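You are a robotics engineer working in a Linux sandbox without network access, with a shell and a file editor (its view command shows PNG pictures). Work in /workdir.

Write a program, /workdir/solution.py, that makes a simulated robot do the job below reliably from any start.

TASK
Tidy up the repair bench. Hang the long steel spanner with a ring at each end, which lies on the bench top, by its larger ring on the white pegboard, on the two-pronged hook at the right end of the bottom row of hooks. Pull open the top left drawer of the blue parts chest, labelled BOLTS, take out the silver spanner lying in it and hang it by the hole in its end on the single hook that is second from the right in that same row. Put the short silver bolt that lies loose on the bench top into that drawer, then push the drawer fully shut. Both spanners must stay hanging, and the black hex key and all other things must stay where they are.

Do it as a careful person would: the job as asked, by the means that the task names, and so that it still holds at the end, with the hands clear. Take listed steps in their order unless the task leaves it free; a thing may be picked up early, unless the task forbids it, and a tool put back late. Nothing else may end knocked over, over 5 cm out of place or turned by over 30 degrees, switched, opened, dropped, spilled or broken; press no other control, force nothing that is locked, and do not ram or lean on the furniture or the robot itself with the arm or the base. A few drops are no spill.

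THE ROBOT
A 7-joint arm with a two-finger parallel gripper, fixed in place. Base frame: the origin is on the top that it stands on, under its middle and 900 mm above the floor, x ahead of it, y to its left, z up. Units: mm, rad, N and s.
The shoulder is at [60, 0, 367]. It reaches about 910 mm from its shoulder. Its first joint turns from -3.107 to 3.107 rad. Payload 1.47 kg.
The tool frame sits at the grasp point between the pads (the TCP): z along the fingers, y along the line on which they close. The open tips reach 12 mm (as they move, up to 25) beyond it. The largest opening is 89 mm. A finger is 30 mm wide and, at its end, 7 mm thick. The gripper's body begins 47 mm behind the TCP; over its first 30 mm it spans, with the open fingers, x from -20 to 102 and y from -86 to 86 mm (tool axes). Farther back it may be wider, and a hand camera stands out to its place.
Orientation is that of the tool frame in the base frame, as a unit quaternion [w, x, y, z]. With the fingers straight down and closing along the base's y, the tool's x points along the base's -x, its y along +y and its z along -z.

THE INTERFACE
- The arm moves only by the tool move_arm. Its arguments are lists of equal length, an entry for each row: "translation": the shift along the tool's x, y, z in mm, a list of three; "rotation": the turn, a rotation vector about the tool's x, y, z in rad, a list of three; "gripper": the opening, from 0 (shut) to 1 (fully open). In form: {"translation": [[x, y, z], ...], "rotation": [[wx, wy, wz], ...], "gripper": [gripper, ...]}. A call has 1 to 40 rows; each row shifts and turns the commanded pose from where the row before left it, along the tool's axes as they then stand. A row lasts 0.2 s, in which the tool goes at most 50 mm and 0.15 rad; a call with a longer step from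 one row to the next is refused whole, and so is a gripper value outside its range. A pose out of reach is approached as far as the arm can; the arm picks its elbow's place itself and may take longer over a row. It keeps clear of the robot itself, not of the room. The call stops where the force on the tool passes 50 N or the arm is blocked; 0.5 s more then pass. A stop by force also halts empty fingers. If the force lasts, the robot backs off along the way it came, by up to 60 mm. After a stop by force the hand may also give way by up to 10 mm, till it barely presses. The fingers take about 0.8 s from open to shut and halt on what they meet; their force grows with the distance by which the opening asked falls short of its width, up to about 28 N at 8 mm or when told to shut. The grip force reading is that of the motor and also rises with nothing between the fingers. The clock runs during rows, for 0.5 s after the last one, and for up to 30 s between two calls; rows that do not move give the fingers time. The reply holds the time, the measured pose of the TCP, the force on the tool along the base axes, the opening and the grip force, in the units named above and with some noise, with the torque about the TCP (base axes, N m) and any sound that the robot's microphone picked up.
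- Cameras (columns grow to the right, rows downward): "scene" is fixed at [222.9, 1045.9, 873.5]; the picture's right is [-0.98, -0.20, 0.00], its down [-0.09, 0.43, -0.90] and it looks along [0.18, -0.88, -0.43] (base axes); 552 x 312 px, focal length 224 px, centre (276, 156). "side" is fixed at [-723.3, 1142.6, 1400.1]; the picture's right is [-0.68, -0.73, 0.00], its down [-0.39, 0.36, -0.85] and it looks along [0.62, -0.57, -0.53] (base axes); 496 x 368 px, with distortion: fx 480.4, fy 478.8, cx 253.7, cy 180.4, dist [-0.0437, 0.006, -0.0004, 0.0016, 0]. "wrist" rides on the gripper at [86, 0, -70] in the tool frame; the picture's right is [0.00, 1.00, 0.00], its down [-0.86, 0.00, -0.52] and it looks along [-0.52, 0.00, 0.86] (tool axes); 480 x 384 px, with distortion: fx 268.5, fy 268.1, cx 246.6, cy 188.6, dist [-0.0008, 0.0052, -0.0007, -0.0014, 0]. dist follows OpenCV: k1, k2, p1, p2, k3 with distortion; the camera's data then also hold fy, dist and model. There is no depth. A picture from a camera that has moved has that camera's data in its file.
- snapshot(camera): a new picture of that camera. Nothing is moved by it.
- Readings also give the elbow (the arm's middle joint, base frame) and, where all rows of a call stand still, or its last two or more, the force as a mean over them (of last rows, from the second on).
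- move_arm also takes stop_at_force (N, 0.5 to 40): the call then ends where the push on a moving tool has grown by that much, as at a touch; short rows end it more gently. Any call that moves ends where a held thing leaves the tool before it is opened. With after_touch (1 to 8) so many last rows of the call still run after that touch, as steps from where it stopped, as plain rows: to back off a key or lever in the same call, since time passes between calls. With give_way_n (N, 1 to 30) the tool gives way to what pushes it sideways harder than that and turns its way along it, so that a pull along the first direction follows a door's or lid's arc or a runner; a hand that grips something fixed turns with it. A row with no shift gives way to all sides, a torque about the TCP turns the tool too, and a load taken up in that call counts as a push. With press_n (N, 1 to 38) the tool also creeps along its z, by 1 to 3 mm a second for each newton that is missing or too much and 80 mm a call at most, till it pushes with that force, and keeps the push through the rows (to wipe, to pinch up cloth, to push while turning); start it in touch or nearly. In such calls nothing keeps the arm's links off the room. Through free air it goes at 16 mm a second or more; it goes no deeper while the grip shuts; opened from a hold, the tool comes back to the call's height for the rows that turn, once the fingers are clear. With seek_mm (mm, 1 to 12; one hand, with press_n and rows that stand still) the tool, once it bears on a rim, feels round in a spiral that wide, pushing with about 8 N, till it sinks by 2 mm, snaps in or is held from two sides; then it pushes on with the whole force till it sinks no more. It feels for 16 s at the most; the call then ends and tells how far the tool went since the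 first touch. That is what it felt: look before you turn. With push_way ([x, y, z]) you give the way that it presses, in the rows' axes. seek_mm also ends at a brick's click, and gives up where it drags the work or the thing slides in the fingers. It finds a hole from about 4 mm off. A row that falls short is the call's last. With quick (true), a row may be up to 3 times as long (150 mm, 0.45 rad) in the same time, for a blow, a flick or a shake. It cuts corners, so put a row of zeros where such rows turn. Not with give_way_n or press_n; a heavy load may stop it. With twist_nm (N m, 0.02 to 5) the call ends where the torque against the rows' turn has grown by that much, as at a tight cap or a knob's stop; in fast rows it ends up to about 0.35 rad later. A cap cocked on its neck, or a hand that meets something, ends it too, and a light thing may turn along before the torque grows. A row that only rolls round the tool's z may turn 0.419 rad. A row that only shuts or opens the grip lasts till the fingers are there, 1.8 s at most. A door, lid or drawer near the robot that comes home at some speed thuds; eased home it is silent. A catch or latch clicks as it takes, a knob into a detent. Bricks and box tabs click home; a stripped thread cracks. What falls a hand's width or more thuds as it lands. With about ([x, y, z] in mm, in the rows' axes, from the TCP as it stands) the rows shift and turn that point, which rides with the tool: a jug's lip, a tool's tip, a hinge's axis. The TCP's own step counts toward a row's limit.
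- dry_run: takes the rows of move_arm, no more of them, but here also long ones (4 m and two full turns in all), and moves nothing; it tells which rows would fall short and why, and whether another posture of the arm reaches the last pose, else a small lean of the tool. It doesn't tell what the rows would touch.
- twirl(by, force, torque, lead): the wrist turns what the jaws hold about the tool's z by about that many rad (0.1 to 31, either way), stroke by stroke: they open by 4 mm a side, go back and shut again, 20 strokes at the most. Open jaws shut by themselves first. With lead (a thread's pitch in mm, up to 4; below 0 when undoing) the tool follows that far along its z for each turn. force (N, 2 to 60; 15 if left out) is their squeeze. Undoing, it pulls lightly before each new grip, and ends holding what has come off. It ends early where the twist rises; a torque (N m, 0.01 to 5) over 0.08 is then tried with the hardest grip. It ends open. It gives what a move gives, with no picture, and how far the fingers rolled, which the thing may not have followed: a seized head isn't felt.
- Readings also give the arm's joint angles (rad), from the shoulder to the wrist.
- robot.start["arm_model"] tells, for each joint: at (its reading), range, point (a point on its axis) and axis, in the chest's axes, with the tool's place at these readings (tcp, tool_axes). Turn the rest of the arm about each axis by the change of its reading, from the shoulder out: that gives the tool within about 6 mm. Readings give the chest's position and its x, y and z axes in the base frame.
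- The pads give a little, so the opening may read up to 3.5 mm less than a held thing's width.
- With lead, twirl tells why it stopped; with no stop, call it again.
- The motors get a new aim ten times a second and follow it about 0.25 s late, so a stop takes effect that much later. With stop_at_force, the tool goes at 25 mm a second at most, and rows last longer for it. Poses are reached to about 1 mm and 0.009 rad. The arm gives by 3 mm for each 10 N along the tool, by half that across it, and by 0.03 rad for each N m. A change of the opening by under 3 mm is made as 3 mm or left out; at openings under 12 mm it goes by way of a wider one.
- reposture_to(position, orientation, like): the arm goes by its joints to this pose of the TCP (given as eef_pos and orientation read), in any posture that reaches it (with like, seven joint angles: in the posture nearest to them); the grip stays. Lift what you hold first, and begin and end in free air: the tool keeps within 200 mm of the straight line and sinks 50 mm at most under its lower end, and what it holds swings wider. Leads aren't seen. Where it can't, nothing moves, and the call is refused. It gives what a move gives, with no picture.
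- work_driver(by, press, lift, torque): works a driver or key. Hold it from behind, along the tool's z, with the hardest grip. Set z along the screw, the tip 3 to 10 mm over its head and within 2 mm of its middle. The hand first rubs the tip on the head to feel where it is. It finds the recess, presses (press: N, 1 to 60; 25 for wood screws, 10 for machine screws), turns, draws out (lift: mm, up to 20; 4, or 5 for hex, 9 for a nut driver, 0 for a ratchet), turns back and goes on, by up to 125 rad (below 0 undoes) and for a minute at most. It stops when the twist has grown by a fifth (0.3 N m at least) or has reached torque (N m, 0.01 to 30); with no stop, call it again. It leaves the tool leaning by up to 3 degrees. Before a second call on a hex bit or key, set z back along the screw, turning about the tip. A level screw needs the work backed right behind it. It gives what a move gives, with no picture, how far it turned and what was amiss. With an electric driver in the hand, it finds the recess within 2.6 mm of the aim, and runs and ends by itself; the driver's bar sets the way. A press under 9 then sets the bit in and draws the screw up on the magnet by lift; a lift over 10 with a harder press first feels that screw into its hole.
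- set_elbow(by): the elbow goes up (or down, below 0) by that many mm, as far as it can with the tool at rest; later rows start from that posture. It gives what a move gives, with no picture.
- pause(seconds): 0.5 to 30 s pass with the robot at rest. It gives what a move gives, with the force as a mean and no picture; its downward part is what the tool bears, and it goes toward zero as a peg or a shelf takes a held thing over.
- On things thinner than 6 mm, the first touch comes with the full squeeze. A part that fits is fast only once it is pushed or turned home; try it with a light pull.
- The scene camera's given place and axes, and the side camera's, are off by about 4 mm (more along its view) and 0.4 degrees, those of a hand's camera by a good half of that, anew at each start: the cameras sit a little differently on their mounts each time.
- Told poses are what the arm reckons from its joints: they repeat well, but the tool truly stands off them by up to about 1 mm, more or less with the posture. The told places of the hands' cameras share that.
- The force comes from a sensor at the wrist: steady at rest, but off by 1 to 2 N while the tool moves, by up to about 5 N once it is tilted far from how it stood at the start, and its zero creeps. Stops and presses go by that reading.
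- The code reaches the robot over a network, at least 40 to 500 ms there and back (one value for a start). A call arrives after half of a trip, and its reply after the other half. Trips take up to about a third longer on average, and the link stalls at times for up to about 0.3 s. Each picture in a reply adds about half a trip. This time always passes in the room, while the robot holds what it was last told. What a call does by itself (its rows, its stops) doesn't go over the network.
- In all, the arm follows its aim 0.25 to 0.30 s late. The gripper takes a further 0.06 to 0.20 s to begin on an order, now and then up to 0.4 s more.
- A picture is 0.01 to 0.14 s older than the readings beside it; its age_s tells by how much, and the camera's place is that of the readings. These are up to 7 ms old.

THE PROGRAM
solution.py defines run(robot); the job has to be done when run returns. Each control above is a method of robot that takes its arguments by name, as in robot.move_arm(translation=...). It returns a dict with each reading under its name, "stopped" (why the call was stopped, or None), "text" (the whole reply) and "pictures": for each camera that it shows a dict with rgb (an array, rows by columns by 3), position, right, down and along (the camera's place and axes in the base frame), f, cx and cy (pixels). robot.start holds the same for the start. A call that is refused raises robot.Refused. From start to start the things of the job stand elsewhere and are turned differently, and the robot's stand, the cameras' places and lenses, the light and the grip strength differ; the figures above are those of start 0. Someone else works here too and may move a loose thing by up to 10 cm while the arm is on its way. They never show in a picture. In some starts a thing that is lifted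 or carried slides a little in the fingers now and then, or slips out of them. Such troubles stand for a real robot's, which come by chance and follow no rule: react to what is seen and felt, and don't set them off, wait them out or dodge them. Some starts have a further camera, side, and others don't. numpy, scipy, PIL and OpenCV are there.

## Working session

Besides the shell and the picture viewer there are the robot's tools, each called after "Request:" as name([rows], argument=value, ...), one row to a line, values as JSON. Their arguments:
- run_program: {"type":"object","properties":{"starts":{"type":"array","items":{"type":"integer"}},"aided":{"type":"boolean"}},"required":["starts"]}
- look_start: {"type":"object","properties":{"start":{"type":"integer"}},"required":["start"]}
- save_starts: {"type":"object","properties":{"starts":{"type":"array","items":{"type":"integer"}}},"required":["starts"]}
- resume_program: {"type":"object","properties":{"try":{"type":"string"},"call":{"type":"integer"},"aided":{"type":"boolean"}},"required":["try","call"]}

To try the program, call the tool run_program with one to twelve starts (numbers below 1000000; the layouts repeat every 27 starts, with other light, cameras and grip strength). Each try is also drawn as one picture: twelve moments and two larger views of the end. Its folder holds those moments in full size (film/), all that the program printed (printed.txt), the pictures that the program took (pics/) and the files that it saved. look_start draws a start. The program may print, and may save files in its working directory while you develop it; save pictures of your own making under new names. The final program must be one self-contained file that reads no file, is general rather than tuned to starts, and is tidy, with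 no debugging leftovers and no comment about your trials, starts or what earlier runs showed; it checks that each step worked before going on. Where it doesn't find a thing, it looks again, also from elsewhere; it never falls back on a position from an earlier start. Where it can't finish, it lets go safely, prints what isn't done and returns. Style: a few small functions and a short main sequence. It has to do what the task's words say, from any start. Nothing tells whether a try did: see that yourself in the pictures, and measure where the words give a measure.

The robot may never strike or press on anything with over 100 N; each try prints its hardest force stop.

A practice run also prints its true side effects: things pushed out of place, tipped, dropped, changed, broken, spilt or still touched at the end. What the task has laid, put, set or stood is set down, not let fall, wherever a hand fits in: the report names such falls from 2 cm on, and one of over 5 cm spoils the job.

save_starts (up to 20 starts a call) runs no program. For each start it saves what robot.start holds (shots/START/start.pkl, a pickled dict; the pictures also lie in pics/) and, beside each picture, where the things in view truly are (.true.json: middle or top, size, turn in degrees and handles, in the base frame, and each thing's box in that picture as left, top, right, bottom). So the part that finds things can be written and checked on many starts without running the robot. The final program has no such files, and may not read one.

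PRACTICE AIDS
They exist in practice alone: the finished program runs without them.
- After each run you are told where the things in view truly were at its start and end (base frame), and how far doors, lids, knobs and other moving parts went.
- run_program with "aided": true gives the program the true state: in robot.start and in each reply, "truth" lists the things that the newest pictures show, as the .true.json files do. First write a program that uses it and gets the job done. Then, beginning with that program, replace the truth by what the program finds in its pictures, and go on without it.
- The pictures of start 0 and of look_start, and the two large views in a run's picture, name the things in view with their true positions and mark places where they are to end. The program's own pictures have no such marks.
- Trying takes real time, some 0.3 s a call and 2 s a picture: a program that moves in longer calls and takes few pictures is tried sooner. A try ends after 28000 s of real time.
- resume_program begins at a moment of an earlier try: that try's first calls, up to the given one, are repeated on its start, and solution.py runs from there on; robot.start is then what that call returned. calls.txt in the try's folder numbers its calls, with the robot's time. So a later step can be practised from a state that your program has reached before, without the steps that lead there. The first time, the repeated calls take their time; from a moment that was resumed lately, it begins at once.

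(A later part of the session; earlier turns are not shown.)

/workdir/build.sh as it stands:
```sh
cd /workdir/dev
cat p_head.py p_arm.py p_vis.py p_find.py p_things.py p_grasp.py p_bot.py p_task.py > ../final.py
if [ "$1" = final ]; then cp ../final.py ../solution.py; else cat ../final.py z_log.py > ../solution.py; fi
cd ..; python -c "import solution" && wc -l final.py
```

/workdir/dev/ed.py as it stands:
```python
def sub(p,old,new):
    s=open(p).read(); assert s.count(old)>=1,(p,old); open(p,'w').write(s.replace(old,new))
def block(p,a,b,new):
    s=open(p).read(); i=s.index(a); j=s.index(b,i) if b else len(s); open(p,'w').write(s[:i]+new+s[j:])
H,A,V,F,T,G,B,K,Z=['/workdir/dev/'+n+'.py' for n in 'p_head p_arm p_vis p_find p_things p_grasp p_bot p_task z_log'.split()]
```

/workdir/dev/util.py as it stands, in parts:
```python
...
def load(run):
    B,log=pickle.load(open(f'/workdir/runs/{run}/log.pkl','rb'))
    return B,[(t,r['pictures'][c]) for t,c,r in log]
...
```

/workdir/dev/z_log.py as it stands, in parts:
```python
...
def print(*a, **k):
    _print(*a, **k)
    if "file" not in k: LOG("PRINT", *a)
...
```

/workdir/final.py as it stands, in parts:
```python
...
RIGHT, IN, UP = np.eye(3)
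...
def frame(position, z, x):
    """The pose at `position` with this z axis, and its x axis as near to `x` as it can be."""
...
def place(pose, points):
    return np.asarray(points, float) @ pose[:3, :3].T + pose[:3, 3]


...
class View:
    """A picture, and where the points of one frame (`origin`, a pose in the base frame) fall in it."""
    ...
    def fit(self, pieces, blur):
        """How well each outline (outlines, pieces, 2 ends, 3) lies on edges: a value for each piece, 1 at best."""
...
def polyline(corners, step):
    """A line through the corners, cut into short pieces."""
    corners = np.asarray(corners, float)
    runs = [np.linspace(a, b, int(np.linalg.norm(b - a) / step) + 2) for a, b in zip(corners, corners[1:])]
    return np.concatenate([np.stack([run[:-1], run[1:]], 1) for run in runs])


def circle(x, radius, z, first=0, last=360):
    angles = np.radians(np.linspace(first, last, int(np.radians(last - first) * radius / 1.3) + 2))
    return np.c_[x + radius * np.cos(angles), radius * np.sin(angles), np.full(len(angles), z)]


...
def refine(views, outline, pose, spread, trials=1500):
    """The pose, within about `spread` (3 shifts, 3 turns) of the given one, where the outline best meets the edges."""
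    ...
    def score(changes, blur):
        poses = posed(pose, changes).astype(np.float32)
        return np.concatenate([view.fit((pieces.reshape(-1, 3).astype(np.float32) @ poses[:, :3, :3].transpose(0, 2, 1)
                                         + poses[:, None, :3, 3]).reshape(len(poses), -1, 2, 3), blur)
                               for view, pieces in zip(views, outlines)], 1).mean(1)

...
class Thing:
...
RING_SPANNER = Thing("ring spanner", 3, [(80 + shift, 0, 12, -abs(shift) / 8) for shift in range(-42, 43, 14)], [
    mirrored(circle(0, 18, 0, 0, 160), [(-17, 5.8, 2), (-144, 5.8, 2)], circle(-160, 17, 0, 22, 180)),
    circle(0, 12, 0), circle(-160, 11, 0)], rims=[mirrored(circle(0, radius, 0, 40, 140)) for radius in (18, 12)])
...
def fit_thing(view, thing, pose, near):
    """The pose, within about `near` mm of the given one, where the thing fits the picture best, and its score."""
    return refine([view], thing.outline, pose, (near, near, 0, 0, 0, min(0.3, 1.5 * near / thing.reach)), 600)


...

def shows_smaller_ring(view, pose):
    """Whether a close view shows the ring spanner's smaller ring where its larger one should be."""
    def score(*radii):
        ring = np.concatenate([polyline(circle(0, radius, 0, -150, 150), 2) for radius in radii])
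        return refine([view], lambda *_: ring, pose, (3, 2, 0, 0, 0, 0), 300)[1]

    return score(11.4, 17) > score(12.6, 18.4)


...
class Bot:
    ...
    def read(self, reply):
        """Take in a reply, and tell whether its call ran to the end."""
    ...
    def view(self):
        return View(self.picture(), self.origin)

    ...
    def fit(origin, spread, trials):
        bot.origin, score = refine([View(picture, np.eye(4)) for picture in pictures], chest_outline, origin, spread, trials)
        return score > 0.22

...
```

```bash
cd /workdir && sed -n 900,1336p final.py
```

```text
# ---------------------------------------------------------------- finding, taking and setting down

# Places to look from: the point looked at, the camera's distance, and the surface that is searched.
OVER_BENCH = [((-113, -150, 0), 480, BENCH_TOP), ((-60, -260, 0), 380, BENCH_TOP), ((-60, -70, 0), 380, BENCH_TOP),
              ((-400, -130, 0), 480, BENCH_TOP), ((220, -170, 0), 420, BENCH_TOP)]
OVER_CHEST = [((150, 50, 358), 300, CHEST_TOP)]
OVER_DRAWER = [((104, -75, 278), 260, DRAWER_FLOOR), ((104, -45, 278), 290, DRAWER_FLOOR)]


def look_at(bot, point, distance):
    """Bring the hand's camera over a point, with the fingers out of its way."""
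    tools = [frame(point, 0.36 * way - UP, way) for way in COMPASS]
    bot.travel([[moved(tool, -tool[:3, :3] @ ((86, 0, -70) + distance * unit((-0.38, 0, 0.92))))] for tool in tools])
    if not bot.thing and bot.opening < 80:
        bot.grip(89)


def find_bench(bot):
    """Set the robot's frame to that of the parts chest."""
    pictures = list(bot.robot.start["pictures"].values())

    def fit(origin, spread, trials):
        bot.origin, score = refine([View(picture, np.eye(4)) for picture in pictures], chest_outline, origin, spread, trials)
        return score > 0.22

    for _ in range(3):
        if fit(locate_bench(pictures), (150, 45, 0, 0, 0, 0.13), 8000):
            bot.go(moved(bot.pose, IN * min(0, -60 - bot.pose[1, 3])))
            look_at(bot, *OVER_BENCH[0][:2])
            pictures.append(bot.picture())
            if fit(bot.origin, (25, 25, 0, 0, 0, 0.07), 3000):
                return
        else:
            bot.move(moved(bot.pose, 30 * bot.pose[:3, 0]), force=5)
            pictures.append(bot.picture())
    raise Failed("the bench and the parts chest were not found")


def search(bot, thing, lookouts, misses=()):
    """Where the thing lies, and a view of it; `misses` are poses at which a closer look did not show it."""
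    for point, distance, surface in lookouts:
        with contextlib.suppress(Failed):
            look_at(bot, point, distance)
        view = bot.view()
        for rough, likeness in candidates(view, thing, surface, 4):
            if surface is BENCH_TOP and (likeness < 0.8 or box_distance(place(rough, thing.middle) + 40 * UP, ON_BENCH) < -20):
                continue
            for pose, score in either_way(view, thing, rough, 7):
                if score - 0.15 * sum(apart(pose, miss) < 15 for miss in misses) > 0.45:
                    return pose, view
    raise Failed(f"the {thing.name} was not found")


def head_for(bot, grips):
    """Bring the hand over the best of the grips that the arm can carry out, and return that one."""
    grips = sorted(grips, key=lambda grip: -grip.merit)
    return grips[bot.travel([[backed(g.tool, 130), g.tool, *g.onward] for g in grips], [3 * g.merit for g in grips])]


def see_again(view, thing, pose, near):
    pose, score = fit_thing(view, thing, pose, near)
    if score < 0.35:
        raise Failed(f"the {thing.name} does not show where it was")
    return pose


def straddle(bot, thing, pose, grip):
    """Bring the open fingers down beside the thing, looking on the way."""
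    offset, view = np.linalg.inv(pose) @ grip.tool, bot.view()
    seen, score = either_way(view, thing, pose, 6)[0] if grip.end is None else fit_thing(view, thing, pose, 6)
    if score < 0.5 or seen[:3, 0] @ pose[:3, 0] < 0:
        raise Failed(f"the {thing.name} does not lie as it seemed to")
    bot.way_out = [backed(seen @ offset, 130)]
    bot.grip(grip.opening)
    bot.go(backed(seen @ offset, 110), backed(seen @ offset, 35), step=15, force=8)
    tool = (see_again(bot.view(), thing, seen, 4) if grip.end is None else seen) @ offset
    if bot.touch(tool, tool[:3, 2], 4) < -4:
        raise Failed(f"a finger landed on something beside the {thing.name}")
    bot.move(moved(bot.pose, 0.9 * UP))


def close_on(bot, thing, width, held):
    opening = bot.asked
    bot.grip(0)
    if abs(bot.opening - width) > 4.5:
        bot.grip(opening)
        raise Failed(f"the fingers missed the {thing.name}")
    bot.thing, bot.held, bot.taken = thing, held, held


def plan_grips(bot, thing, pose, view, tried):
    """The ways to take the thing, best far from the tool poses `tried`, and the edge to which a spanner is to go."""
    cluttered, boxes = clutter(view, thing, pose), WALLS if on_chest(pose) else bot.boxes[1:]
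    edge = CHEST_EDGE if bot.drawer > 10 or on_chest(pose) else free_edge(thing, pose, cluttered, bot.origin)
    grips = []
    for grip in drawer_grips(thing, pose) if in_drawer(pose) else open_grips(thing, pose, cluttered, bot.origin, boxes):
        merit = grip.merit - sum(max(0, 30 - np.linalg.norm((grip.tool - tool)[:2, 3])) for tool in tried)
        if grip.end is None and not in_drawer(pose):
            grips.append(grip._replace(merit=merit - 35))
        if grip.end is not None or thing is not BOLT:
            onward = (way_to_edge(thing, np.linalg.inv(grip.tool) @ pose, grip.tool, edge) if grip.end is None
                      else [grip.end, backed(grip.end, 130)])
            path, hand = np.array([grip.tool, *onward]), hand_points(grip.width)
            if in_drawer(pose) or min(path_gap(path, hand, boxes), path_gap(bot.origin @ path, hand, STAND)) > 2:
                grips.append(grip._replace(merit=merit, onward=onward))
    return grips, edge


def pick_up(bot, thing, lookouts):
    """Find the thing and take it by its sides. A bolt in the drawer is left there; a drawer in the way is shut.

    Return the edge for a spanner, and whether the arm can go straight on to it.
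    """
    misses, tried = [], []
    for _ in range(8):
        pose, view = search(bot, thing, lookouts, misses)
        if in_drawer(pose) and thing is BOLT:
            return None
        grips, edge = plan_grips(bot, thing, pose, view, tried)
        try:
            grip = head_for(bot, grips)
            tried.append(grip.tool)
            straddle(bot, thing, pose, grip)
        except Failed as trouble:
            print(f"Trouble: {trouble}")
            misses.append(pose)
        else:
            if grip.end is None:
                close_on(bot, thing, grip.width, np.linalg.inv(grip.tool) @ pose)
                return edge, bool(grip.onward)
            bot.move(*sweep(bot.pose, grip), force=10 if grip.width else 20, opening=grip.width)
            bot.way_out = [backed(bot.pose, 130)]
            if grip.width:
                bot.grip(bot.opening + 5)
        bot.back_out()
        if len(misses) > 1 and bot.drawer > 10 and box_distance(place(pose, thing.middle) + KNOB * UP, [OPEN_DRAWER]) < 60:
            slide_drawer(bot, 0)
            misses = []
    raise Failed(f"the {thing.name} could not be taken")


def let_down(bot, tool):
    """Lower what the hand holds till it rests, at about that tool pose, and let it go."""
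    if bot.touch(tool, tool[:3, 2], 4) < -30:
        raise Failed(f"the {bot.thing.name} met something on its way down")
    bot.release(bot.opening + 12)


def lay_at_edge(bot, edge, straight):
    """Lay the spanner down with its ring end standing out over the edge, and return its pose."""
    if not straight:
        first, *rest = way_to_edge(bot.thing, bot.held, bot.pose, edge)[-5:]
        bot.travel([[moved(first, 80 * UP), first, *rest]])
    *path, above, away = way_to_edge(bot.thing, bot.held, bot.pose, edge)
    bot.way_out = []
    bot.go(*path, step=25)
    tool = moved(path[-1], -7 * UP)
    pose, bot.way_out = tool @ bot.held, [above, away]
    let_down(bot, tool)
    return pose


def take_deeply(bot, thing, pose, edge, wanted):
    """Take the end that stands out over the edge with the whole pads, leaning about as `wanted`."""
    leans = wanted + np.array([0, 0.1, -0.1, 0.2, 0.4])
    lean = leans[bot.travel([deep_grip(pose, edge, lean) for lean in leans], -300 * np.abs(leans - wanted))]
    away, above, *_ = deep_grip(pose, edge, lean)
    bot.way_out = [above, away]
    bot.go(above, step=25, opening=thing.width + 14)
    view = bot.view()
    pose = see_again(view, thing, pose, 5)
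    if thing is RING_SPANNER and shows_smaller_ring(view, pose):
        raise Failed("the ring spanner lies with its smaller ring outward")
    *_, near, tool = deep_grip(pose, edge, lean)
    if not (bot.move(near, step=15, force=8) and bot.move(tool, step=3, force=4)) and apart(bot.pose, tool) > 8:
        raise Failed(f"a finger landed on something beside the {thing.name}")
    close_on(bot, thing, thing.width, np.linalg.inv(bot.pose) @ pose)
    bot.back_out(gently=False)


def set_down(bot, spots, boxes):
    """Lay what the hand holds at one of the spots (a point and a yaw)."""
    grips = [Grip(0, bot.thing.lying(*spot) @ np.linalg.inv(bot.held), round(bot.opening) + 12) for spot in spots]
    tool = head_for(bot, roomy(grips, boxes, 3, 12)).tool
    bot.way_out = [backed(tool, 130)]
    let_down(bot, tool)
    bot.back_out()


# ---------------------------------------------------------------- hanging

def upright(position, pitch=0, swing=0, tilt=0):
    """A spanner with its ring at the top. The ring's axis is raised by `pitch`; the shank is swung to the right round
    that axis and then lowered by `tilt`."""
    pose = frame(position, UP * np.sin(pitch) - IN * np.cos(pitch), UP)
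    pose[:3, :3] = pose[:3, :3] @ Rotation.from_euler("ZY", (swing, -tilt)).as_matrix()
    return pose


def threading(hook, bend, side, swing, tilt):
    """The poses that take a ring down over the tip of the prong on that side, round its bend and along it."""
    bend, steep, swing = bend + 1.25 * side * hook.spread * RIGHT, np.arctan2(TIP[2], -TIP[1]), side * swing
    return [upright(bend + 1.7 * TIP, steep, swing, tilt), upright(bend + 0.5 * TIP, steep, swing, tilt),
            upright(bend + (0, 0.7, 1.2), 0.6, swing), upright(bend + 5 * PRONG, 0.3, swing),
            upright(bend + 6 * PRONG, 0.25), upright(bend + hook.depth * PRONG, 0.06)]


def stations(hook, side, swing, aside):
    """A pose low in front of the pegboard, then the poses from which the hook is looked at on both sides of the ring."""
    middle = upright(hook.bend + TIP - 55 * IN, 0, side * swing)
    return [upright(hook.bend - (side * aside, 120, 240), 1.1, side * swing)] + [
        middle @ moved(np.eye(4), (15, way * (50 + hook.spread), 0)) for way in (side, -side)]


def carrying(bot, poses, step):
    """The tool poses that take the held spanner through the poses, in steps of `step` mm at its ring."""
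    poses = [bot.pose @ bot.held, *poses]
    return [pose @ np.linalg.inv(bot.held) for a, b in zip(poses, poses[1:]) for pose in between(a, b, step, step / 70)]


def see_hold(bot):
    """See how the spanner sits in the fingers, in which it may have slid or tipped; return that view."""
    picture, fits = bot.picture(), []
    along = bot.taken[0, 3] * RIGHT
    pieces, between_pads = bot.thing.pieces + along, bot.taken @ moved(np.eye(4), -along)
    for sunk, tipped, doubt in ((1, 0.03, 0), (12, 0.03, 0.15), (1, 0.9, 0.17)):
        pose, score = refine([View(picture, bot.tool)], lambda *_: pieces[pieces[:, 0, 0] > 16], between_pads,
                             (10, 1.5, sunk, 0.04, tipped, 0.04))
        fits.append((score - doubt, pose @ moved(np.eye(4), along)))
    score, held = max(fits, key=lambda fit: fit[0])
    if score < 0.35:
        raise Failed(f"the {bot.thing.name} does not show in the fingers as it should")
    bot.held = held
    return View(picture, bot.origin)


def see_hook(views, hook, bend, near):
    spread = (near, near, min(near, 6), 0, 0, 0.02)
    pose, score = refine(views, functools.partial(hook_outline, hook=hook), moved(np.eye(4), bend), spread, 3000)
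    if score < 0.33:
        raise Failed("the hook does not show")
    return pose[:3, 3]


def aim_at_hook(bot, hook):
    """Look at the hook and the held ring from both sides, then from over the tip; return the ring's way onto the hook."""
    side = np.sign(np.linalg.inv(bot.origin)[0, 3] - hook.bend[0])
    ways = sorted(itertools.product((0, 0.5, 0.95, -0.5), hook.tilts, (0, 150)), key=lambda way: abs(way[0]) + 10 * way[1])
    options = [stations(hook, side, swing, aside) + threading(hook, hook.bend, side, swing, tilt) for swing, tilt, aside in ways]
    *way, aside = ways[bot.travel(options @ np.linalg.inv(bot.held), [-10 * abs(way[0]) - 100 * way[1] for way in ways])]
    views = []
    for station in stations(hook, side, way[0], aside)[1:]:
        bot.go(station @ np.linalg.inv(bot.held), step=20)
        views.append(see_hold(bot))
    bend = see_hook(views, hook, hook.bend, 14)
    over = threading(hook, bend, side, *way)[0]
    bot.way_out = carrying(bot, [moved(over, -40 * IN)], 8)[::-1]
    bot.go(*carrying(bot, [moved(over, -40 * IN), over], 8))
    views.append(see_hold(bot))
    return threading(hook, see_hook(views, hook, bend, 3), side, *way)


def thread(bot, poses, force):
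    path = carrying(bot, poses, 2)
    bot.way_out = path[::-1] + bot.way_out
    if not bot.move(*path, force=force) or apart(bot.pose, path[-1]) > 4:
        raise Failed(f"the {bot.thing.name} caught on the hook")


def lower_onto_hook(bot, thing, poses):
    """Thread the ring on, lower it till the hook bears it, and let it go. A touch on the prong tells its true height."""
    bend = poses[1][:3, 3] - 0.5 * TIP
    down = [moved(poses[1], -share * TIP) for share in np.arange(0, 1.5, 0.02)]
    resting = down[np.argmax(gaps(down, circle(0, thing.hole, -thing.rest), [(bend, bend + 30 * IN)]) < ROD)]
    thread(bot, [poses[0], moved(resting, 7 * unit(TIP))], 4)
    bot.touch(resting @ np.linalg.inv(bot.held), -unit(TIP), 2.5)
    bot.held = np.linalg.inv(bot.pose) @ resting
    thread(bot, poses[2:], 7)
    if bot.move(moved(bot.pose, -UP * (thing.hole + 4)), step=1, force=3):
        raise Failed(f"the hook does not bear the {thing.name}")
    bot.release(36)


def hangs(bot, thing, ring, tool):
    """Whether the spanner shows, from one of a few places in front of that tool pose, on the prong that has `ring`."""
    for side in (0, 40, -40):
        bot.go(moved(tool, (side, -110, 0)), opening=89)
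        expected = upright(ring - UP * (thing.hole - 2))
        if refine([bot.view()], lambda *_: thing.pieces, expected, (6, 6, 30, 0.25, 0.1, 0.1), 3000)[1] > 0.35:
            return True
    return False


def take_spanner(bot, thing, hook, lookouts):
    """Get a firm hold on a spanner. For a far hook the hand leans back more, which gains reach."""
    edge, straight = pick_up(bot, thing, lookouts)
    try:
        pose = lay_at_edge(bot, edge, straight)
    except Failed:
        recover(bot, afresh=True)
        raise
    far = np.linalg.norm(place(bot.origin, hook.bend) - bot.arm.points[0]) > 680
    take_deeply(bot, thing, pose, edge, -0.62 if far else -0.42)


def hang(bot, thing, hook, lookouts):
    if not bot.thing:
        take_spanner(bot, thing, hook, lookouts)
    poses = aim_at_hook(bot, hook)
    try:
        lower_onto_hook(bot, thing, poses)
    except Failed as trouble:
        if bot.thing:
            raise
        print(f"Trouble: {trouble}")
    bot.way_out = [moved(bot.pose, -60 * IN)]
    bot.back_out()
    if not hangs(bot, thing, poses[-1][:3, 3], poses[-1] @ np.linalg.inv(bot.held)):
        raise Failed(f"the {thing.name} does not show on its hook")


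# ---------------------------------------------------------------- the drawer

def knob_grip(out):
    """The tool pose that holds the knob, slantwise from above, when the drawer is so far out."""
    return frame(KNOB + (0, -8.5 - out, 6), IN * np.sin(0.7) - UP * np.cos(0.7), -IN)


def see_drawer(bot):
    """See how far the drawer is out. While it is shut, the chest's corner shows and gives the chest's place closely."""
    start, half_out = bot.pose, moved(np.eye(4), -TRAVEL / 2 * IN)
    for side in (0, -40, 40):
        bot.go(moved(start, side * RIGHT), opening=89)
        picture = bot.picture()
        if bot.drawer < 10:
            origin, score = refine([View(picture, np.eye(4))], corner_outline, bot.origin, (12, 12, 3, 0, 0, 0.03), 3000)
            bot.origin = origin if score > 0.5 else bot.origin
        pose, score = refine([View(picture, bot.origin)], drawer_outline, half_out, (5, TRAVEL / 2, 0, 0, 0, 0), 3000)
        if score > 0.48:
            bot.drawer = -pose[1, 3]
            return
    raise Failed("the drawer's front does not show")


def slide_drawer(bot, goal):
    """Take the knob, and pull or push the drawer to the end of its travel."""
    bot.travel([[backed(knob_grip(bot.drawer), 100), knob_grip(bot.drawer), knob_grip(goal), backed(knob_grip(goal), 100)]],
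               boxes=ROOM)
    see_drawer(bot)
    grip, way = knob_grip(bot.drawer), -IN if goal else IN
    bot.go(backed(grip, 100), step=15, force=8, opening=45)
    bot.way_out = [backed(grip, 100)]
    bot.move(grip, step=10, force=8)
    bot.grip(0)
    end, home = moved(bot.pose, (bot.drawer - goal) * IN), False
    for beyond, step, force in ((-8, 15, 38), (14, 1, 12), (14, 1, 25), (14, 1, 38)):
        if abs(bot.opening - KNOB_WIDTH) < 4 and not home:
            stopped = not bot.move(moved(end, beyond * way), step=step, force=force)
            bot.drawer = goal + (end - bot.pose)[1, 3]
            home = stopped and (bot.pose - end)[:3, 3] @ way > -3
    bot.way_out = [backed(bot.pose, 100)]
    bot.grip(45)
    bot.back_out()
    see_drawer(bot)
    if not home or abs(bot.drawer - goal) > 5:
        raise Failed(f"the drawer is {bot.drawer:.0f} mm out")


def stow_bolt(bot):
    if bot.drawer < TRAVEL - 10:
        put_aside(bot)
        slide_drawer(bot, TRAVEL)
    if not bot.thing:
        pick_up(bot, BOLT, OVER_BENCH + OVER_DRAWER + OVER_CHEST)
    if bot.drawer < TRAVEL - 10:
        raise Failed("the drawer had to be shut to get at the bolt")
    if bot.thing:
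        points = DRAWER_MOUTH + np.outer((0, -12, 12), IN)
        set_down(bot, itertools.product(points, np.radians(range(0, 360, 30))), DRAWER_WALLS)
    search(bot, BOLT, OVER_DRAWER)


# ---------------------------------------------------------------- the job

def put_aside(bot):
    """Lay what the hand holds, if anything, on the widest bare patch of the bench."""
    if not bot.thing:
        return
    look_at(bot, *OVER_BENCH[0][:2])
    view, xs, ys = bot.view(), np.arange(-400, 200, 4.0), np.arange(-380, 60, 4.0)
    rgb = flat_map(view, cv2.GaussianBlur(view.rgb, (0, 0), 1), 0, xs, ys)
    tint, points = rgb / (rgb.sum(-1, keepdims=True) + 30), np.dstack(np.meshgrid(xs, ys, [0]))
    wood = np.abs(tint - np.median(tint[tint[..., 0] > 0.4], axis=0)).sum(-1) < 0.1
    free = ndimage.distance_transform_edt(np.pad(wood & (box_distance(points + KNOB * UP, bot.boxes) > 0), 1))[1:-1, 1:-1]
    point = points.reshape(-1, 3)[free.argmax()]
    set_down(bot, [(point, yaw) for yaw in np.radians(range(0, 360, 30))], bot.boxes[1:])


def recover(bot, afresh):
    """Get back to free air, without the thing if that holds the hand back; to begin `afresh`, also empty the hand."""
    with contextlib.suppress(Failed, bot.robot.Refused):
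        try:
            bot.back_out()
        except Failed:
            bot.way_out = []
            bot.release(bot.opening + 12)
            bot.move(backed(bot.pose, 100), step=25, force=15)
        if afresh:
            put_aside(bot)


def persist(bot, step):
    """Try a step several times, now and then with a new grip; tell whether it worked."""
    for attempt in range(1, 19):
        try:
            step()
            return True
        except (Failed, bot.robot.Refused) as trouble:
            print(f"Trouble: {trouble}")
        recover(bot, afresh=attempt % 3 == 0)
    return False


def run(robot):
    bot = Bot(robot)
    steps = {"find the bench": lambda: find_bench(bot),
             "hang the ring spanner": lambda: hang(bot, RING_SPANNER, DOUBLE_HOOK, OVER_BENCH + OVER_CHEST),
             "open the drawer": lambda: slide_drawer(bot, TRAVEL),
             "hang the silver spanner": lambda: hang(bot, SILVER_SPANNER, SINGLE_HOOK, OVER_DRAWER + OVER_CHEST + OVER_BENCH),
             "put the bolt into the drawer": lambda: stow_bolt(bot),
             "shut the drawer": lambda: slide_drawer(bot, 0)}
    for number, step in enumerate(steps.values()):
        if not persist(bot, step):
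            print("Not done: " + "; ".join(list(steps)[number:]))
            return
    print("The bench is tidy.")
```

```bash
cd /workdir && cat dev/t_ring3.py; ls -la dev/rings.pkl dev/t_ring*.py; cat dev/t_ring2.py | head -70
```

```text
import sys,pickle; sys.path.insert(0,'/workdir')
from final import *
np.set_printoptions(precision=2,suppress=True,linewidth=200)
D=pickle.load(open('/workdir/dev/rings.pkl','rb'))
thing=RING_SPANNER
items=[(run,n,v,min((f[0] for f in fits),key=lambda P:np.linalg.norm(v.eye-P[:3,3]))) for run,n,who,v,fits,vis in D if 'again' in who]
S=pickle.load(open('/workdir/runs/019_start54/log.pkl','rb'))
for n,who,origin,tool,lens,r in S['views']:
    if 'deeply' in who and 125<n<175:
        pic=dict(r['pictures']['wrist']); pic['position']=pic['position']+tool[:3,:3]@lens
        v=View(pic,origin); items.append(('NEG',n,v,fit_thing(v,thing,frame((-30,-462,3),UP,-IN),5)[0]))
ring=thing.pieces[thing.pieces[:,0,0]>-13]
radii=np.arange(10,20.6,.5)
print(' '*18,*['%4.1f'%r for r in radii])
for run,n,v,P in items:
    v.rgb=np.float32(v.rgb)
    C=np.array([np.stack([(c:=np.c_[r*np.cos(a:=np.radians(np.arange(-150,151,5))),r*np.sin(a),0*a])[:-1],c[1:]],1) for r in radii])
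    Q=max((refine([v],lambda *_:ring*s,P,(3,2,0,0,0,0),300) for s in (.95,1.02)),key=lambda f:f[1])[0]
    print('%-14s %3d'%(run,n),*['%4d'%(100*x) for x in v.fit(place(Q,C),0).mean(1)],(Q-P)[:2,3])
-rw-r--r-- 1 agent agent 126265186 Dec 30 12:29 dev/rings.pkl
-rw-r--r-- 1 agent agent       564 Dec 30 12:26 dev/t_ring0.py
-rw-r--r-- 1 agent agent      1561 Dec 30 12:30 dev/t_ring1.py
-rw-r--r-- 1 agent agent      1468 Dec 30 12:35 dev/t_ring2.py
-rw-r--r-- 1 agent agent      1173 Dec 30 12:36 dev/t_ring3.py
-rw-r--r-- 1 agent agent      1425 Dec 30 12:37 dev/t_ring4.py
import sys,pickle; sys.path.insert(0,'/workdir')
from final import *
np.set_printoptions(precision=2,suppress=True,linewidth=200)
D=pickle.load(open('/workdir/dev/rings.pkl','rb'))
thing=RING_SPANNER
g=np.arange(-26,26.1,.5); X,Y=np.meshgrid(g,g)
def centroid(v,w,pose,pw=1):
    m=v.sample(w,place(pose,np.dstack([X,Y,0*X])))
    R=np.hypot(X,Y); keep=(X>-8)|(abs(Y)>9)
    bg=np.median(m[(R>22)&(R<26)&keep]); m=np.clip(bg-m-0.05*bg,0,None)**pw
    ang=np.arctan2(Y,X); A=[];b=[]
    for a in np.radians(np.arange(-135,136,15)):
        k=(abs(ang-a)<.14)&(R>7)&(R<22); s=m[k].sum()+1e-6
        A.append([1,np.cos(a),np.sin(a)]); b.append((m*R)[k].sum()/s)
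    return np.linalg.lstsq(np.array(A),np.array(b),rcond=None)[0][0]
rows=[]
for run,n,who,v,fits,vis in D:
    if not vis.all() or 'again' in who: continue
    v.rgb=np.float32(v.rgb); P=fits[0][0]; Q=P@frame(2*thing.middle,UP,-RIGHT)
    w=warmth(v); col=np.abs(w)-.25
    k=[v.sample(col,place(f[0],[thing.rim])).mean() for f in fits]
    m=(k[1]-.2*fits[1][1])-(k[0]-.2*fits[0][1])
    over=min(P[1,3],Q[1,3])<-385
    c=[centroid(v,w,P,p)-centroid(v,w,Q,p) for p in (1,2)]
    rows.append((run,n,who[:6],over,m,*c,fits[0][1]-fits[1][1]))
for who in ('search','stradd'):
    R=[r for r in rows if r[2]==who and not r[3]]; A=np.array([r[4:] for r in R])
    print(who,len(R),'wrong',(A<0).sum(0),'mean',A.mean(0),'sd',A.std(0))
for r in rows:
    if min(r[4:7])<0 or r[3]: print(*r[:4],np.round(r[4:],2))
```

```bash
cd /workdir && cat dev/t_ring4.py; cat > dev/t_ring5.py <<'EOF'
import sys,pickle,glob; sys.path.insert(0,'/workdir')
from final import *
np.set_printoptions(precision=2,suppress=True,linewidth=200)
D=pickle.load(open('/workdir/dev/rings.pkl','rb'))
thing=RING_SPANNER
items=[(run,n,v,min((f[0] for f in fits),key=lambda P:np.linalg.norm(v.eye-P[:3,3]))) for run,n,who,v,fits,vis in D if 'again' in who]
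del D
S=pickle.load(open('/workdir/runs/019_start54/log.pkl','rb'))
for n,who,origin,tool,lens,r in S['views']:
    if 'deeply' in who and 125<n<175:
        pic=dict(r['pictures']['wrist']); pic['position']=pic['position']+tool[:3,:3]@lens
        v=View(pic,origin); items.append(('NEG',n,v,fit_thing(v,thing,frame((-30,-462,3),UP,-IN),5)[0]))
for f in sorted(glob.glob('/workdir/runs/020_*/log.pkl')):
    S=pickle.load(open(f,'rb'))
    for n,who,origin,tool,lens,r in S['views']:
        if 'deeply' in who and (np.linalg.inv(origin)@tool)[2,3]<200:
            pic=dict(r['pictures']['wrist']); pic['position']=pic['position']+tool[:3,:3]@lens
            v=View(pic,origin); t=np.linalg.inv(origin)@tool
            items.append((f.split('/')[-2],n,v,fit_thing(v,thing,frame((t[0,3],-464,3),UP,-IN),7)[0]))
pickle.dump([(a,b,v,P) for a,b,v,P in items],open('/workdir/dev/rings5.pkl','wb'))
print(len(items))
EOF
python dev/t_ring5.py
```

```text
import sys,pickle; sys.path.insert(0,'/workdir')
from final import *
np.set_printoptions(precision=2,suppress=True,linewidth=200)
D=pickle.load(open('/workdir/dev/rings.pkl','rb'))
thing=RING_SPANNER
FLIP={('012_start0',19),('012_start0',22),('012_start0',25),('013_start11',30),('013_start11',33),('013_start20',23),('013_start20',28),('013_start20',31),('013_start20',37),('013_start21',41),('013_start21',46),('013_start21',49),('013_start21',61),('013_start21',64),('019_start46',78),('019_start46',81),('019_start46',112)}
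V=[(ri,ro,a) for ri,ro in ((11.5,17.5),(12,17.5),(12,17),(11.5,18),(12.5,17.5),(12.5,18)) for a in (0,40)]
rows=[]
for run,n,who,v,fits,vis in D:
    if not vis.all() or 'again' in who: continue
    if (run,n) in FLIP: fits=fits[::-1]
    v.rgb=np.float32(v.rgb); w=np.abs(warmth(v)); over=min(f[0][1,3] for f in fits)<-385
    out=[]
    for ri,ro,a in V:
        k=[v.sample(w,place(f[0],[mirrored(circle(0,ri,0,a,140))])).mean()-v.sample(w,place(f[0],[mirrored(circle(0,ro,0,a,140))])).mean() for f in fits]
        out.append(k[0]-k[1])
    rows.append((run,n,who[:6],over,*out,fits[0][1]-fits[1][1]))
print(V)
for who in ('search','stradd'):
  for ov in (0,1):
    R=[r for r in rows if r[2]==who and r[3]==ov]; A=np.array([r[4:] for r in R])
    print(who,ov,len(R),'wrong',(A<0).sum(0),'z',A.mean(0)/A.std(0))
for r in rows:
    if min(r[4:8])<0.01 or r[3]: print(*r[:4],np.round(r[4:],2))
44
```

```bash
cd /workdir && cat > dev/t_ring6.py <<'EOF'
import sys,pickle; sys.path.insert(0,'/workdir')
from final import *
np.set_printoptions(precision=2,suppress=True,linewidth=200)
I=pickle.load(open('/workdir/dev/rings5.pkl','rb'))
def ring(*radii): return np.concatenate([polyline(circle(0, r, 0, -150, 150), 2) for r in radii])
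for run,n,v,P in I:
    v.rgb=np.float32(v.rgb)
    old=[refine([v],lambda *_:ring(*r),P,(3,2,0,0,0,0),300) for r in ((11.4,17),(12.6,18.4))]
    # variant A: single circles, free fit
    A=[refine([v],lambda *_:ring(r),P,(3,2,0,0,0,0),300)[1] for r in (11.3,18.5)]
    # variant B: centre from the best of both, then single circles
    Q=max(old,key=lambda f:f[1])[0]
    B=[v.fit(place(Q,ring(r))[None],0).mean() for r in (11.3,18.5)]
    # variant C: centre from the thing fit
    C=[v.fit(place(P,ring(r))[None],0).mean() for r in (11.3,18.5)]
    print('%-14s %3d old %.2f  A %.2f  B %.2f  C %.2f'%(run,n,old[1][1]-old[0][1],A[1]-A[0],B[1]-B[0],C[1]-C[0]),P[:2,3])
EOF
python dev/t_ring6.py
```

```text
015_start0      22 old 0.06  A 0.20  B 0.59  C 0.54 [ -28.97 -460.4 ]
015_start0      52 old 0.10  A 0.27  B 0.60  C 0.55 [ -29.99 -460.32]
015_start20     23 old 0.11  A 0.27  B 0.45  C 0.47 [ -30.33 -460.29]
015_start21     26 old 0.07  A 0.17  B 0.45  C 0.37 [ -29.65 -460.  ]
015_start9      29 old 0.08  A 0.16  B 0.52  C 0.37 [ -29.39 -459.43]
016_start28     28 old 0.10  A 0.26  B 0.51  C 0.38 [ -29.44 -460.54]
016_start29     27 old 0.06  A 0.14  B 0.62  C 0.54 [  14.47 -400.33]
016_start29     51 old 0.02  A 0.05  B 0.32  C 0.28 [  15.33 -458.71]
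016_start30     23 old 0.08  A 0.18  B 0.58  C 0.50 [ -29.45 -460.39]
016_start31     26 old 0.09  A 0.14  B 0.53  C 0.46 [ -29.23 -459.89]
016_start32     23 old 0.12  A 0.19  B 0.53  C 0.48 [  14.21 -461.78]
016_start38     27 old 0.06  A 0.17  B 0.43  C 0.38 [ -29.55 -459.41]
016_start39     26 old 0.07  A 0.18  B 0.53  C 0.45 [ -29.68 -460.85]
016_start42     27 old 0.09  A 0.26  B 0.47  C 0.41 [ -29.31 -459.99]
018_start28     88 old 0.10  A 0.14  B 0.44  C 0.38 [ -28.97 -464.35]
019_start43     23 old 0.13  A 0.22  B 0.50  C 0.47 [ -30.64 -464.55]
019_start44     35 old 0.06  A 0.21  B 0.57  C 0.54 [ -28.97 -464.52]
019_start45     25 old 0.05  A 0.17  B 0.55  C 0.46 [ -30.3  -466.49]
019_start46     42 old 0.09  A 0.20  B 0.52  C 0.43 [ -29.63 -466.96]
019_start46    128 old 0.08  A 0.24  B 0.54  C 0.49 [ -29.94 -463.83]
019_start47     23 old 0.09  A 0.22  B 0.40  C 0.43 [ -30.62 -465.43]
019_start48     26 old 0.08  A 0.12  B 0.56  C 0.45 [ -28.47 -465.56]
019_start49     56 old 0.10  A 0.20  B 0.45  C 0.33 [ -31.3  -464.48]
019_start50     25 old 0.07  A 0.14  B 0.51  C 0.47 [ -31.14 -463.61]
019_start51     26 old 0.08  A 0.09  B 0.46  C 0.39 [ -29.89 -465.15]
019_start52     23 old 0.05  A 0.21  B 0.46  C 0.47 [ -29.44 -465.23]
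019_start53     40 old 0.07  A 0.25  B 0.45  C 0.34 [ -29.42 -463.56]
019_start54     34 old 0.06  A 0.13  B 0.48  C 0.33 [ -29.74 -465.48]
NEG            137 old -0.12  A -0.16  B -0.41  C -0.01 [ -29.1  -459.99]
NEG            164 old -0.18  A -0.18  B -0.55  C -0.05 [ -31.19 -464.73]
020_start49     27 old 0.07  A 0.20  B 0.47  C 0.35 [ -29.95 -463.96]
020_start49     89 old 0.07  A 0.23  B 0.39  C 0.32 [ -29.93 -463.98]
020_start50     23 old 0.04  A 0.09  B 0.35  C 0.28 [ -30.13 -463.89]
020_start50     53 old 0.06  A 0.11  B 0.49  C 0.34 [ -30.49 -464.8 ]
020_start50     82 old 0.06  A 0.20  B 0.45  C 0.31 [ -30.4  -464.52]
020_start50    114 old 0.03  A 0.15  B 0.35  C 0.26 [ -30.32 -464.79]
020_start53     26 old 0.04  A 0.18  B 0.35  C 0.24 [ -29.81 -464.5 ]
020_start54     23 old 0.05  A 0.11  B 0.40  C 0.29 [ -29.96 -463.79]
020_start55     42 old 0.09  A 0.20  B 0.41  C 0.31 [ -29.87 -464.59]
020_start56     38 old 0.01  A 0.02  B 0.12  C 0.08 [ -28.74 -464.4 ]
020_start57     32 old 0.03  A 0.13  B 0.39  C 0.23 [ -29.85 -463.94]
020_start58     26 old 0.14  A 0.06  B 0.38  C 0.25 [ -43.92 -465.34]
020_start59     23 old 0.07  A 0.20  B 0.43  C 0.32 [ -30.28 -462.73]
020_start60     23 old 0.11  A 0.18  B 0.47  C 0.29 [ -29.56 -464.38]
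```

```bash
cd /workdir && mkdir -p dev/bak020 && cp dev/p_*.py dev/bak020/ && python - <<'EOF'
exec(open('/workdir/dev/ed.py').read())
import glob
for p in glob.glob('/workdir/dev/p_*.py'):
    if 'def shows_smaller_ring' in open(p).read(): P=p
sub(P,'''    def score(*radii):
        ring = np.concatenate([polyline(circle(0, radius, 0, -150, 150), 2) for radius in radii])
        return refine([view], lambda *_: ring, pose, (3, 2, 0, 0, 0, 0), 300)[1]

    return score(11.4, 17) > score(12.6, 18.4)
''','''    def ring(*radii):
        return np.concatenate([polyline(circle(0, radius, 0, -150, 150), 2) for radius in radii])

    fits = [refine([view], lambda *_: ring(*radii), pose, (3, 2, 0, 0, 0, 0), 300) for radii in ((11.4, 17), (12.6, 18.4))]
    centre = max(fits, key=lambda fit: fit[1])[0]
    small_hole, large_rim = (view.fit(place(centre, ring(radius))[None], 0).mean() for radius in (11.3, 18.5))
    return small_hole > large_rim
''')
EOF
sh build.sh && python - <<'EOF'
import sys,pickle; sys.path.insert(0,'/workdir')
from final import *
I=pickle.load(open('/workdir/dev/rings5.pkl','rb'))
for run,n,v,P in I: v.rgb=np.float32(v.rgb)
print([(run,n) for run,n,v,P in I if shows_smaller_ring(v,P)])
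EOF
cat dev/z_log.py; awk 'length>130' final.py | wc -l; awk 'length>120' final.py | wc -l; python -m pyflakes final.py 2>&1 | head
```

```text
1338 final.py
[('NEG', 137), ('NEG', 164)]


# ======== development only
import pickle, sys, time
np.set_printoptions(precision=1, suppress=True, linewidth=200)
_S = {"views": [], "fits": [], "calls": [], "holds": []}
def LOG(*a):
    with open("dbg.txt", "a") as f: print(*a, file=f)
def _who(d=2):
    f = sys._getframe(d); names = []
    while f and len(names) < 3:
        if f.f_code.co_name not in ("w", "<lambda>", "persist", "run", "_run", "<listcomp>", "picture", "view", "fit_thing", "either_way", "_see_hold"): names.append(f.f_code.co_name)
        f = f.f_back
    return "<".join(names[:2])
def _pp(T): return f"{T[:3,3]} yaw {np.degrees(yaw_of(T)):.1f}"
_refine = refine
def refine(views, outline, pose, spread, trials=1500):
    P, s = _refine(views, outline, pose, spread, trials)
    D = np.linalg.inv(pose) @ P
    LOG(f"   FIT#{len(_S['fits'])}", _who(), f"score {s:.2f}", "at", _pp(P), "d", D[:3, 3], np.degrees(Rotation.from_matrix(D[:3, :3]).as_rotvec()))
    _S["fits"].append((_who(), s, [(np.uint8(v.rgb), v.project(place(P, outline(v, pose)))) for v in views[-3:]]))
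    return P, s
_cand = candidates
def candidates(view, thing, surface, count):
    c = _cand(view, thing, surface, count)
    LOG("   CAND", thing.name, *[f"| {_pp(p)} {s:.2f}" for p, s in c[:3]])
    return c
class _R:
    def __init__(s, r): s.r, s.start, s.Refused, s.n, s.bot = r, r.start, r.Refused, 0, None
    def __getattr__(s, name):
        def w(**k):
            try: r = getattr(s.r, name)(**k)
            except s.Refused as e:
                LOG("REFUSED", name, str(e)[:150], np.round(k.get("like", 0), 2).tolist()); raise
            s.n += 1; b = s.bot
            if s.n > 800: raise RuntimeError("too many calls")
            if name == "snapshot":
                _S["views"].append((s.n, _who(), b.origin, b.tool, b.lens, r))
                for t in r.get("truth", []):
                    if t["name"] in ("19 mm ring spanner", "spanner", "axle bolt"):
                        LOG("     truth", t["name"], place(np.linalg.inv(b.origin), t["centre"]), round(t["yaw"] - np.degrees(yaw_of(b.origin))), t.get("tilt"))
                return r
            _S['calls'].append((s.n, name, _who(), k, {a: v for a, v in r.items() if a not in ('pictures', 'truth')}, b.origin, b.drawer, b.thing and b.thing.name, b.held))
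            extra = [f"{a}: {str(v)[:90]}" for a, v in r.items() if "reach" in a or "sound" in a or "heard" in a]
            q = np.round(r["joint angles"], 1).tolist()
            LOG(s.n, f"{r['time_s']:.0f}s", _who(), len(k["translation"]) if name == "move_arm" else "R", place(np.linalg.inv(b.origin), r["eef_pos"]),
                "F", b.origin[:3, :3].T @ r["contact_force"], "op", r["opening"], r["finger_force"], q if name != "move_arm" else "", (r["stopped"] or "")[:75], *extra)
            return r
        return w
_see_hold = see_hold
def see_hold(bot):
    v = _see_hold(bot); r = _S["views"][-1][5]
    t = [t for t in r.get("truth", []) if t["name"] == {"ring spanner": "19 mm ring spanner", "silver spanner": "spanner"}[bot.thing.name]]
    mid = place(bot.tool @ bot.held, bot.thing.middle)
    LOG("   HOLD ring in tool", bot.held[:3, 3], "pitch %.1f" % np.degrees(np.arcsin(bot.held[2, 0])), *[f"true-believed (tool) {bot.tool[:3, :3].T @ (x['centre'] - mid)}" for x in t])
    return v
_touch = Bot.touch
def _t(self, pose, way, force):
    r = _touch(self, pose, way, force); LOG("   TOUCH", _who(), "%.1f" % r); return r
Bot.touch = _t
_init = Bot.__init__
def _i(self, robot):
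    robot.bot = self; _init(self, robot)
Bot.__init__ = _i
_print = print
def print(*a, **k):
    _print(*a, **k)
    if "file" not in k: LOG("PRINT", *a)
_run = run
def run(robot):
    r = _R(robot); _S['start'] = robot.start
    try: _run(r)
    finally:
        pickle.dump(_S, open("log.pkl", "wb")); LOG("cpu", time.process_time())
7
47
python3.13: No module named pyflakes
```

```bash
cd /workdir && python - <<'EOF'
import ast,collections,re
src=open('final.py').read(); t=ast.parse(src)
loads=collections.Counter(n.id for n in ast.walk(t) if isinstance(n,ast.Name) and isinstance(n.ctx,ast.Load))
attrs=collections.Counter(n.attr for n in ast.walk(t) if isinstance(n,ast.Attribute) and isinstance(n.ctx,ast.Load))
for n in ast.walk(t):
    if isinstance(n,(ast.FunctionDef,ast.ClassDef)) and not loads[n.name] and not attrs[n.name]: print('unused def',n.name)
    if isinstance(n,ast.Attribute) and isinstance(n.ctx,ast.Store) and not attrs[n.attr]: print('unused attr',n.attr)
for n in t.body:
    if isinstance(n,ast.Assign):
        for m in ast.walk(n):
            if isinstance(m,ast.Name) and isinstance(m.ctx,ast.Store) and not loads[m.id]: print('unused global',m.id)
for f in ast.walk(t):
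    if isinstance(f,ast.FunctionDef):
        l={m.id for m in ast.walk(f) if isinstance(m,ast.Name) and isinstance(m.ctx,ast.Load)}
        s={m.id for m in ast.walk(f) if isinstance(m,ast.Name) and isinstance(m.ctx,ast.Store)}|{a.arg for a in f.args.args}
        if s-l-{'_','self'}: print(f.name,s-l)
print(sorted(((f.end_lineno-f.lineno+1,f.name) for f in ast.walk(t) if isinstance(f,ast.FunctionDef)),reverse=True)[:10])
EOF
grep -n '.\{121,\}' dev/p_*.py | cut -c1-200
```

```text
unused def __init__
unused def __init__
unused def __init__
unused def __init__
[(32, 'route'), (31, 'pick_up'), (29, 'travel'), (23, 'follow'), (23, 'candidates'), (22, 'slide_drawer'), (21, 'locate_bench'), (19, 'refine'), (19, 'find_bench'), (17, 'twists')]
dev/p_arm.py:47:            q = np.clip(q + step / np.maximum(1, np.abs(step).max(1, keepdims=True) / 0.4), self.low + 0.03, self.high - 0.03)
dev/p_arm.py:64:        """How far (mm) each posture keeps from the room, the stand and the arm itself, and a load from the bench's edge."""
dev/p_arm.py:76:        """How far the elbow is over the tool, or over a good height. Under that, joint moves stray from what is asked."""
dev/p_arm.py:91:                score[alive] = np.minimum.reduce([score[alive], self.clearance(q, room, HAND_BALLS[:3]), 200 * spare]) * good
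dev/p_bot.py:63:                    translation=part[:, :3, 3].tolist(), rotation=Rotation.from_matrix(part[:, :3, :3]).as_rotvec().tolist(),
dev/p_bot.py:64:                    gripper=np.minimum(openings[k:k + 40] / 89, 1).tolist(), **({"stop_at_force": force} if force else {}))):
dev/p_bot.py:110:            if path and self.follow(path, options[number][0]) and self.arm.prospect(self.joints[None], options[number], ahead) > 5:
dev/p_find.py:43:    one = np.r_[polyline([(15.7, y + 7.2, -3), (15.7, y + 7.2, 9)], 0.9), polyline([(15.7, y + 6, 10), (15.7, y + 2, 10)], 0.3),
dev/p_find.py:52:    lines = [polyline([a * size, b * size], 12) for a, b in itertools.combinations(corners, 2) if np.abs(a - b).sum() == 1
dev/p_find.py:55:    return np.concatenate(lines + [polyline([(0, back, 0), (left, back, 0), (left, front, 0), (right, front, 0), (right, 0, 0)], 30)])
dev/p_find.py:69:    return rod_outline(view, pose, [rod for b in bends for rod in ((b + TIP, b, 1.5), (b, b + hook.length * PRONG, 4))], ROD)
dev/p_find.py:75:    return np.r_[label, polyline(circle(0, 8.8, 0)[:, [0, 2, 1]] + KNOB, 4), rod_outline(view, pose, [(KNOB, KNOB + 20 * IN, 2)], 8.8)]
dev/p_grasp.py:5:# A way to straddle a thing, close on its `width` and go `onward`. A stroke closes only that far, on its way to an `end`.
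dev/p_grasp.py:17:# A point on an edge, the way out over it, the height at which a spanner is brought there, and the hand's way to free air.
dev/p_grasp.py:20:BENCH_EDGES = [Edge((x, BENCH[0][1] - 4, 0), -IN, height, (0, 140, 60)) for x in range(-210, 211, 15) for height in (35, 140)]
dev/p_grasp.py:34:             [(7, y + 14, tip - 10), (7, y + 16, tip - 41), (7, y + 34, tip - 59), (7, *knuckle), (7, 50, knuckle[1] - 24)]]
dev/p_grasp.py:37:              [(-20, 45, -47), (-27, 45, -110)], [(27, 45, -47), (32, 45, -110)], [(-30, 20, -83), (-56, 20, -83), (-56, 20, -120)],
dev/p_grasp.py:62:    return box_distance(np.float32(points) @ poses[:, :3, :3].transpose(0, 2, 1) + poses[:, None, :3, 3], np.float32(boxes)).min(1)
dev/p_grasp.py:85:            for (along, turn, width, merit), flip, spare, lean in itertools.product(thing.holds, (0, np.pi), spares, np.radians(leans))]
dev/p_grasp.py:106:        crossed = sum(cluttered(moved(ground, shift * share), np.arange(-1, 1, 0.03) * thing.reach, np.arange(-20, 21, 3))
dev/p_grasp.py:114:    """Grips on a thing that lies in the open and, for want of those, drags; all clear of what stands and lies beside it."""
dev/p_grasp.py:124:    grips = [grip for lean in range(-36, 37, 12) for grip in roomy(clear(pinches(thing, pose, (20, 10), [lean])), boxes, 3, 6)]
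dev/p_grasp.py:133:        skew = angles[opening * np.cos(angles) - min(30, 8 / slope + 8 * slope) * np.sin(angles) > thing.width + 9].max()
dev/p_grasp.py:172:        paths.append([tool, moved(tool, lift * UP + share * (last - tool)[:3, 3] * [1, 1, 0]), last, moved(last, 45 * UP)])
dev/p_grasp.py:205:    """Tool poses that bring the middle of the pads from free air to the end of a spanner that stands out over the edge."""
dev/p_head.py:26:LETTERS = [[(81.7, 330.9), (79.5, 333.4), (72.7, 333.4), (72.7, 321.7), (80, 321.7), (82.3, 324.7), (80, 327.8), (74, 327.8)],
dev/p_head.py:29:           [(135.5, 332), (131, 333.7), (127, 332), (128, 329), (135, 326.2), (136, 323.4), (131.5, 321.4), (127, 323.4)]]
dev/p_task.py:25:        bot.origin, score = refine([View(picture, np.eye(4)) for picture in pictures], chest_outline, origin, spread, trials)
dev/p_task.py:48:            if surface is BENCH_TOP and (likeness < 0.8 or box_distance(place(rough, thing.middle) + 40 * UP, ON_BENCH) < -20):
dev/p_task.py:138:        if len(misses) > 1 and bot.drawer > 10 and box_distance(place(pose, thing.middle) + KNOB * UP, [OPEN_DRAWER]) < 60:
dev/p_task.py:211:    """A pose low in front of the pegboard, then the poses from which the hook is looked at on both sides of the ring."""
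dev/p_task.py:248:    """Look at the hook and the held ring from both sides, then from over the tip; return the ring's way onto the hook."""
dev/p_task.py:250:    ways = sorted(itertools.product((0, 0.5, 0.95, -0.5), hook.tilts, (0, 150)), key=lambda way: abs(way[0]) + 10 * way[1])
dev/p_task.py:251:    options = [stations(hook, side, swing, aside) + threading(hook, hook.bend, side, swing, tilt) for swing, tilt, aside in ways]
dev/p_task.py:252:    *way, aside = ways[bot.travel(options @ np.linalg.inv(bot.held), [-10 * abs(way[0]) - 100 * way[1] for way in ways])]
dev/p_task.py:273:    """Thread the ring on, lower it till the hook bears it, and let it go. A touch on the prong tells its true height."""
dev/p_task.py:338:            origin, score = refine([View(picture, np.eye(4))], corner_outline, bot.origin, (12, 12, 3, 0, 0, 0.03), 3000)
dev/p_task.py:349:    bot.travel([[backed(knob_grip(bot.drawer), 100), knob_grip(bot.drawer), knob_grip(goal), backed(knob_grip(goal), 100)]],
dev/p_task.py:396:    free = ndimage.distance_transform_edt(np.pad(wood & (box_distance(points + KNOB * UP, bot.boxes) > 0), 1))[1:-1, 1:-1]
dev/p_task.py:431:             "hang the silver spanner": lambda: hang(bot, SILVER_SPANNER, SINGLE_HOOK, OVER_DRAWER + OVER_CHEST + OVER_BENCH),
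dev/p_things.py:21:    Its `holds` tell where it can be taken: how far along it, the hand's turn (or half a turn more), its width and a merit.
dev/p_things.py:22:    Its `rims`, if it has any, are a line that it covers and one that it leaves bare only when it lies the right way round.
dev/p_things.py:73:    """A function that tells for which share of some points the view shows something else than the thing on the bench."""
dev/p_things.py:91:        score = sum(cv2.filter2D(image[..., k], -1, template[..., k], borderType=cv2.BORDER_REPLICATE) for k in range(3))
dev/p_things.py:115:    return sorted((fit_thing(view, thing, start, near) for start in (pose, pose @ frame(2 * thing.middle, UP, -RIGHT))), key=doubt)
dev/p_things.py:123:    fits = [refine([view], lambda *_: ring(*radii), pose, (3, 2, 0, 0, 0, 0), 300) for radii in ((11.4, 17), (12.6, 18.4))]
dev/p_vis.py:88:        best = np.clip(np.r_[np.zeros((1, 6)), elite, elite[random.integers(20, size=400)] + steps], -1.3 * spread, 1.3 * spread)
```

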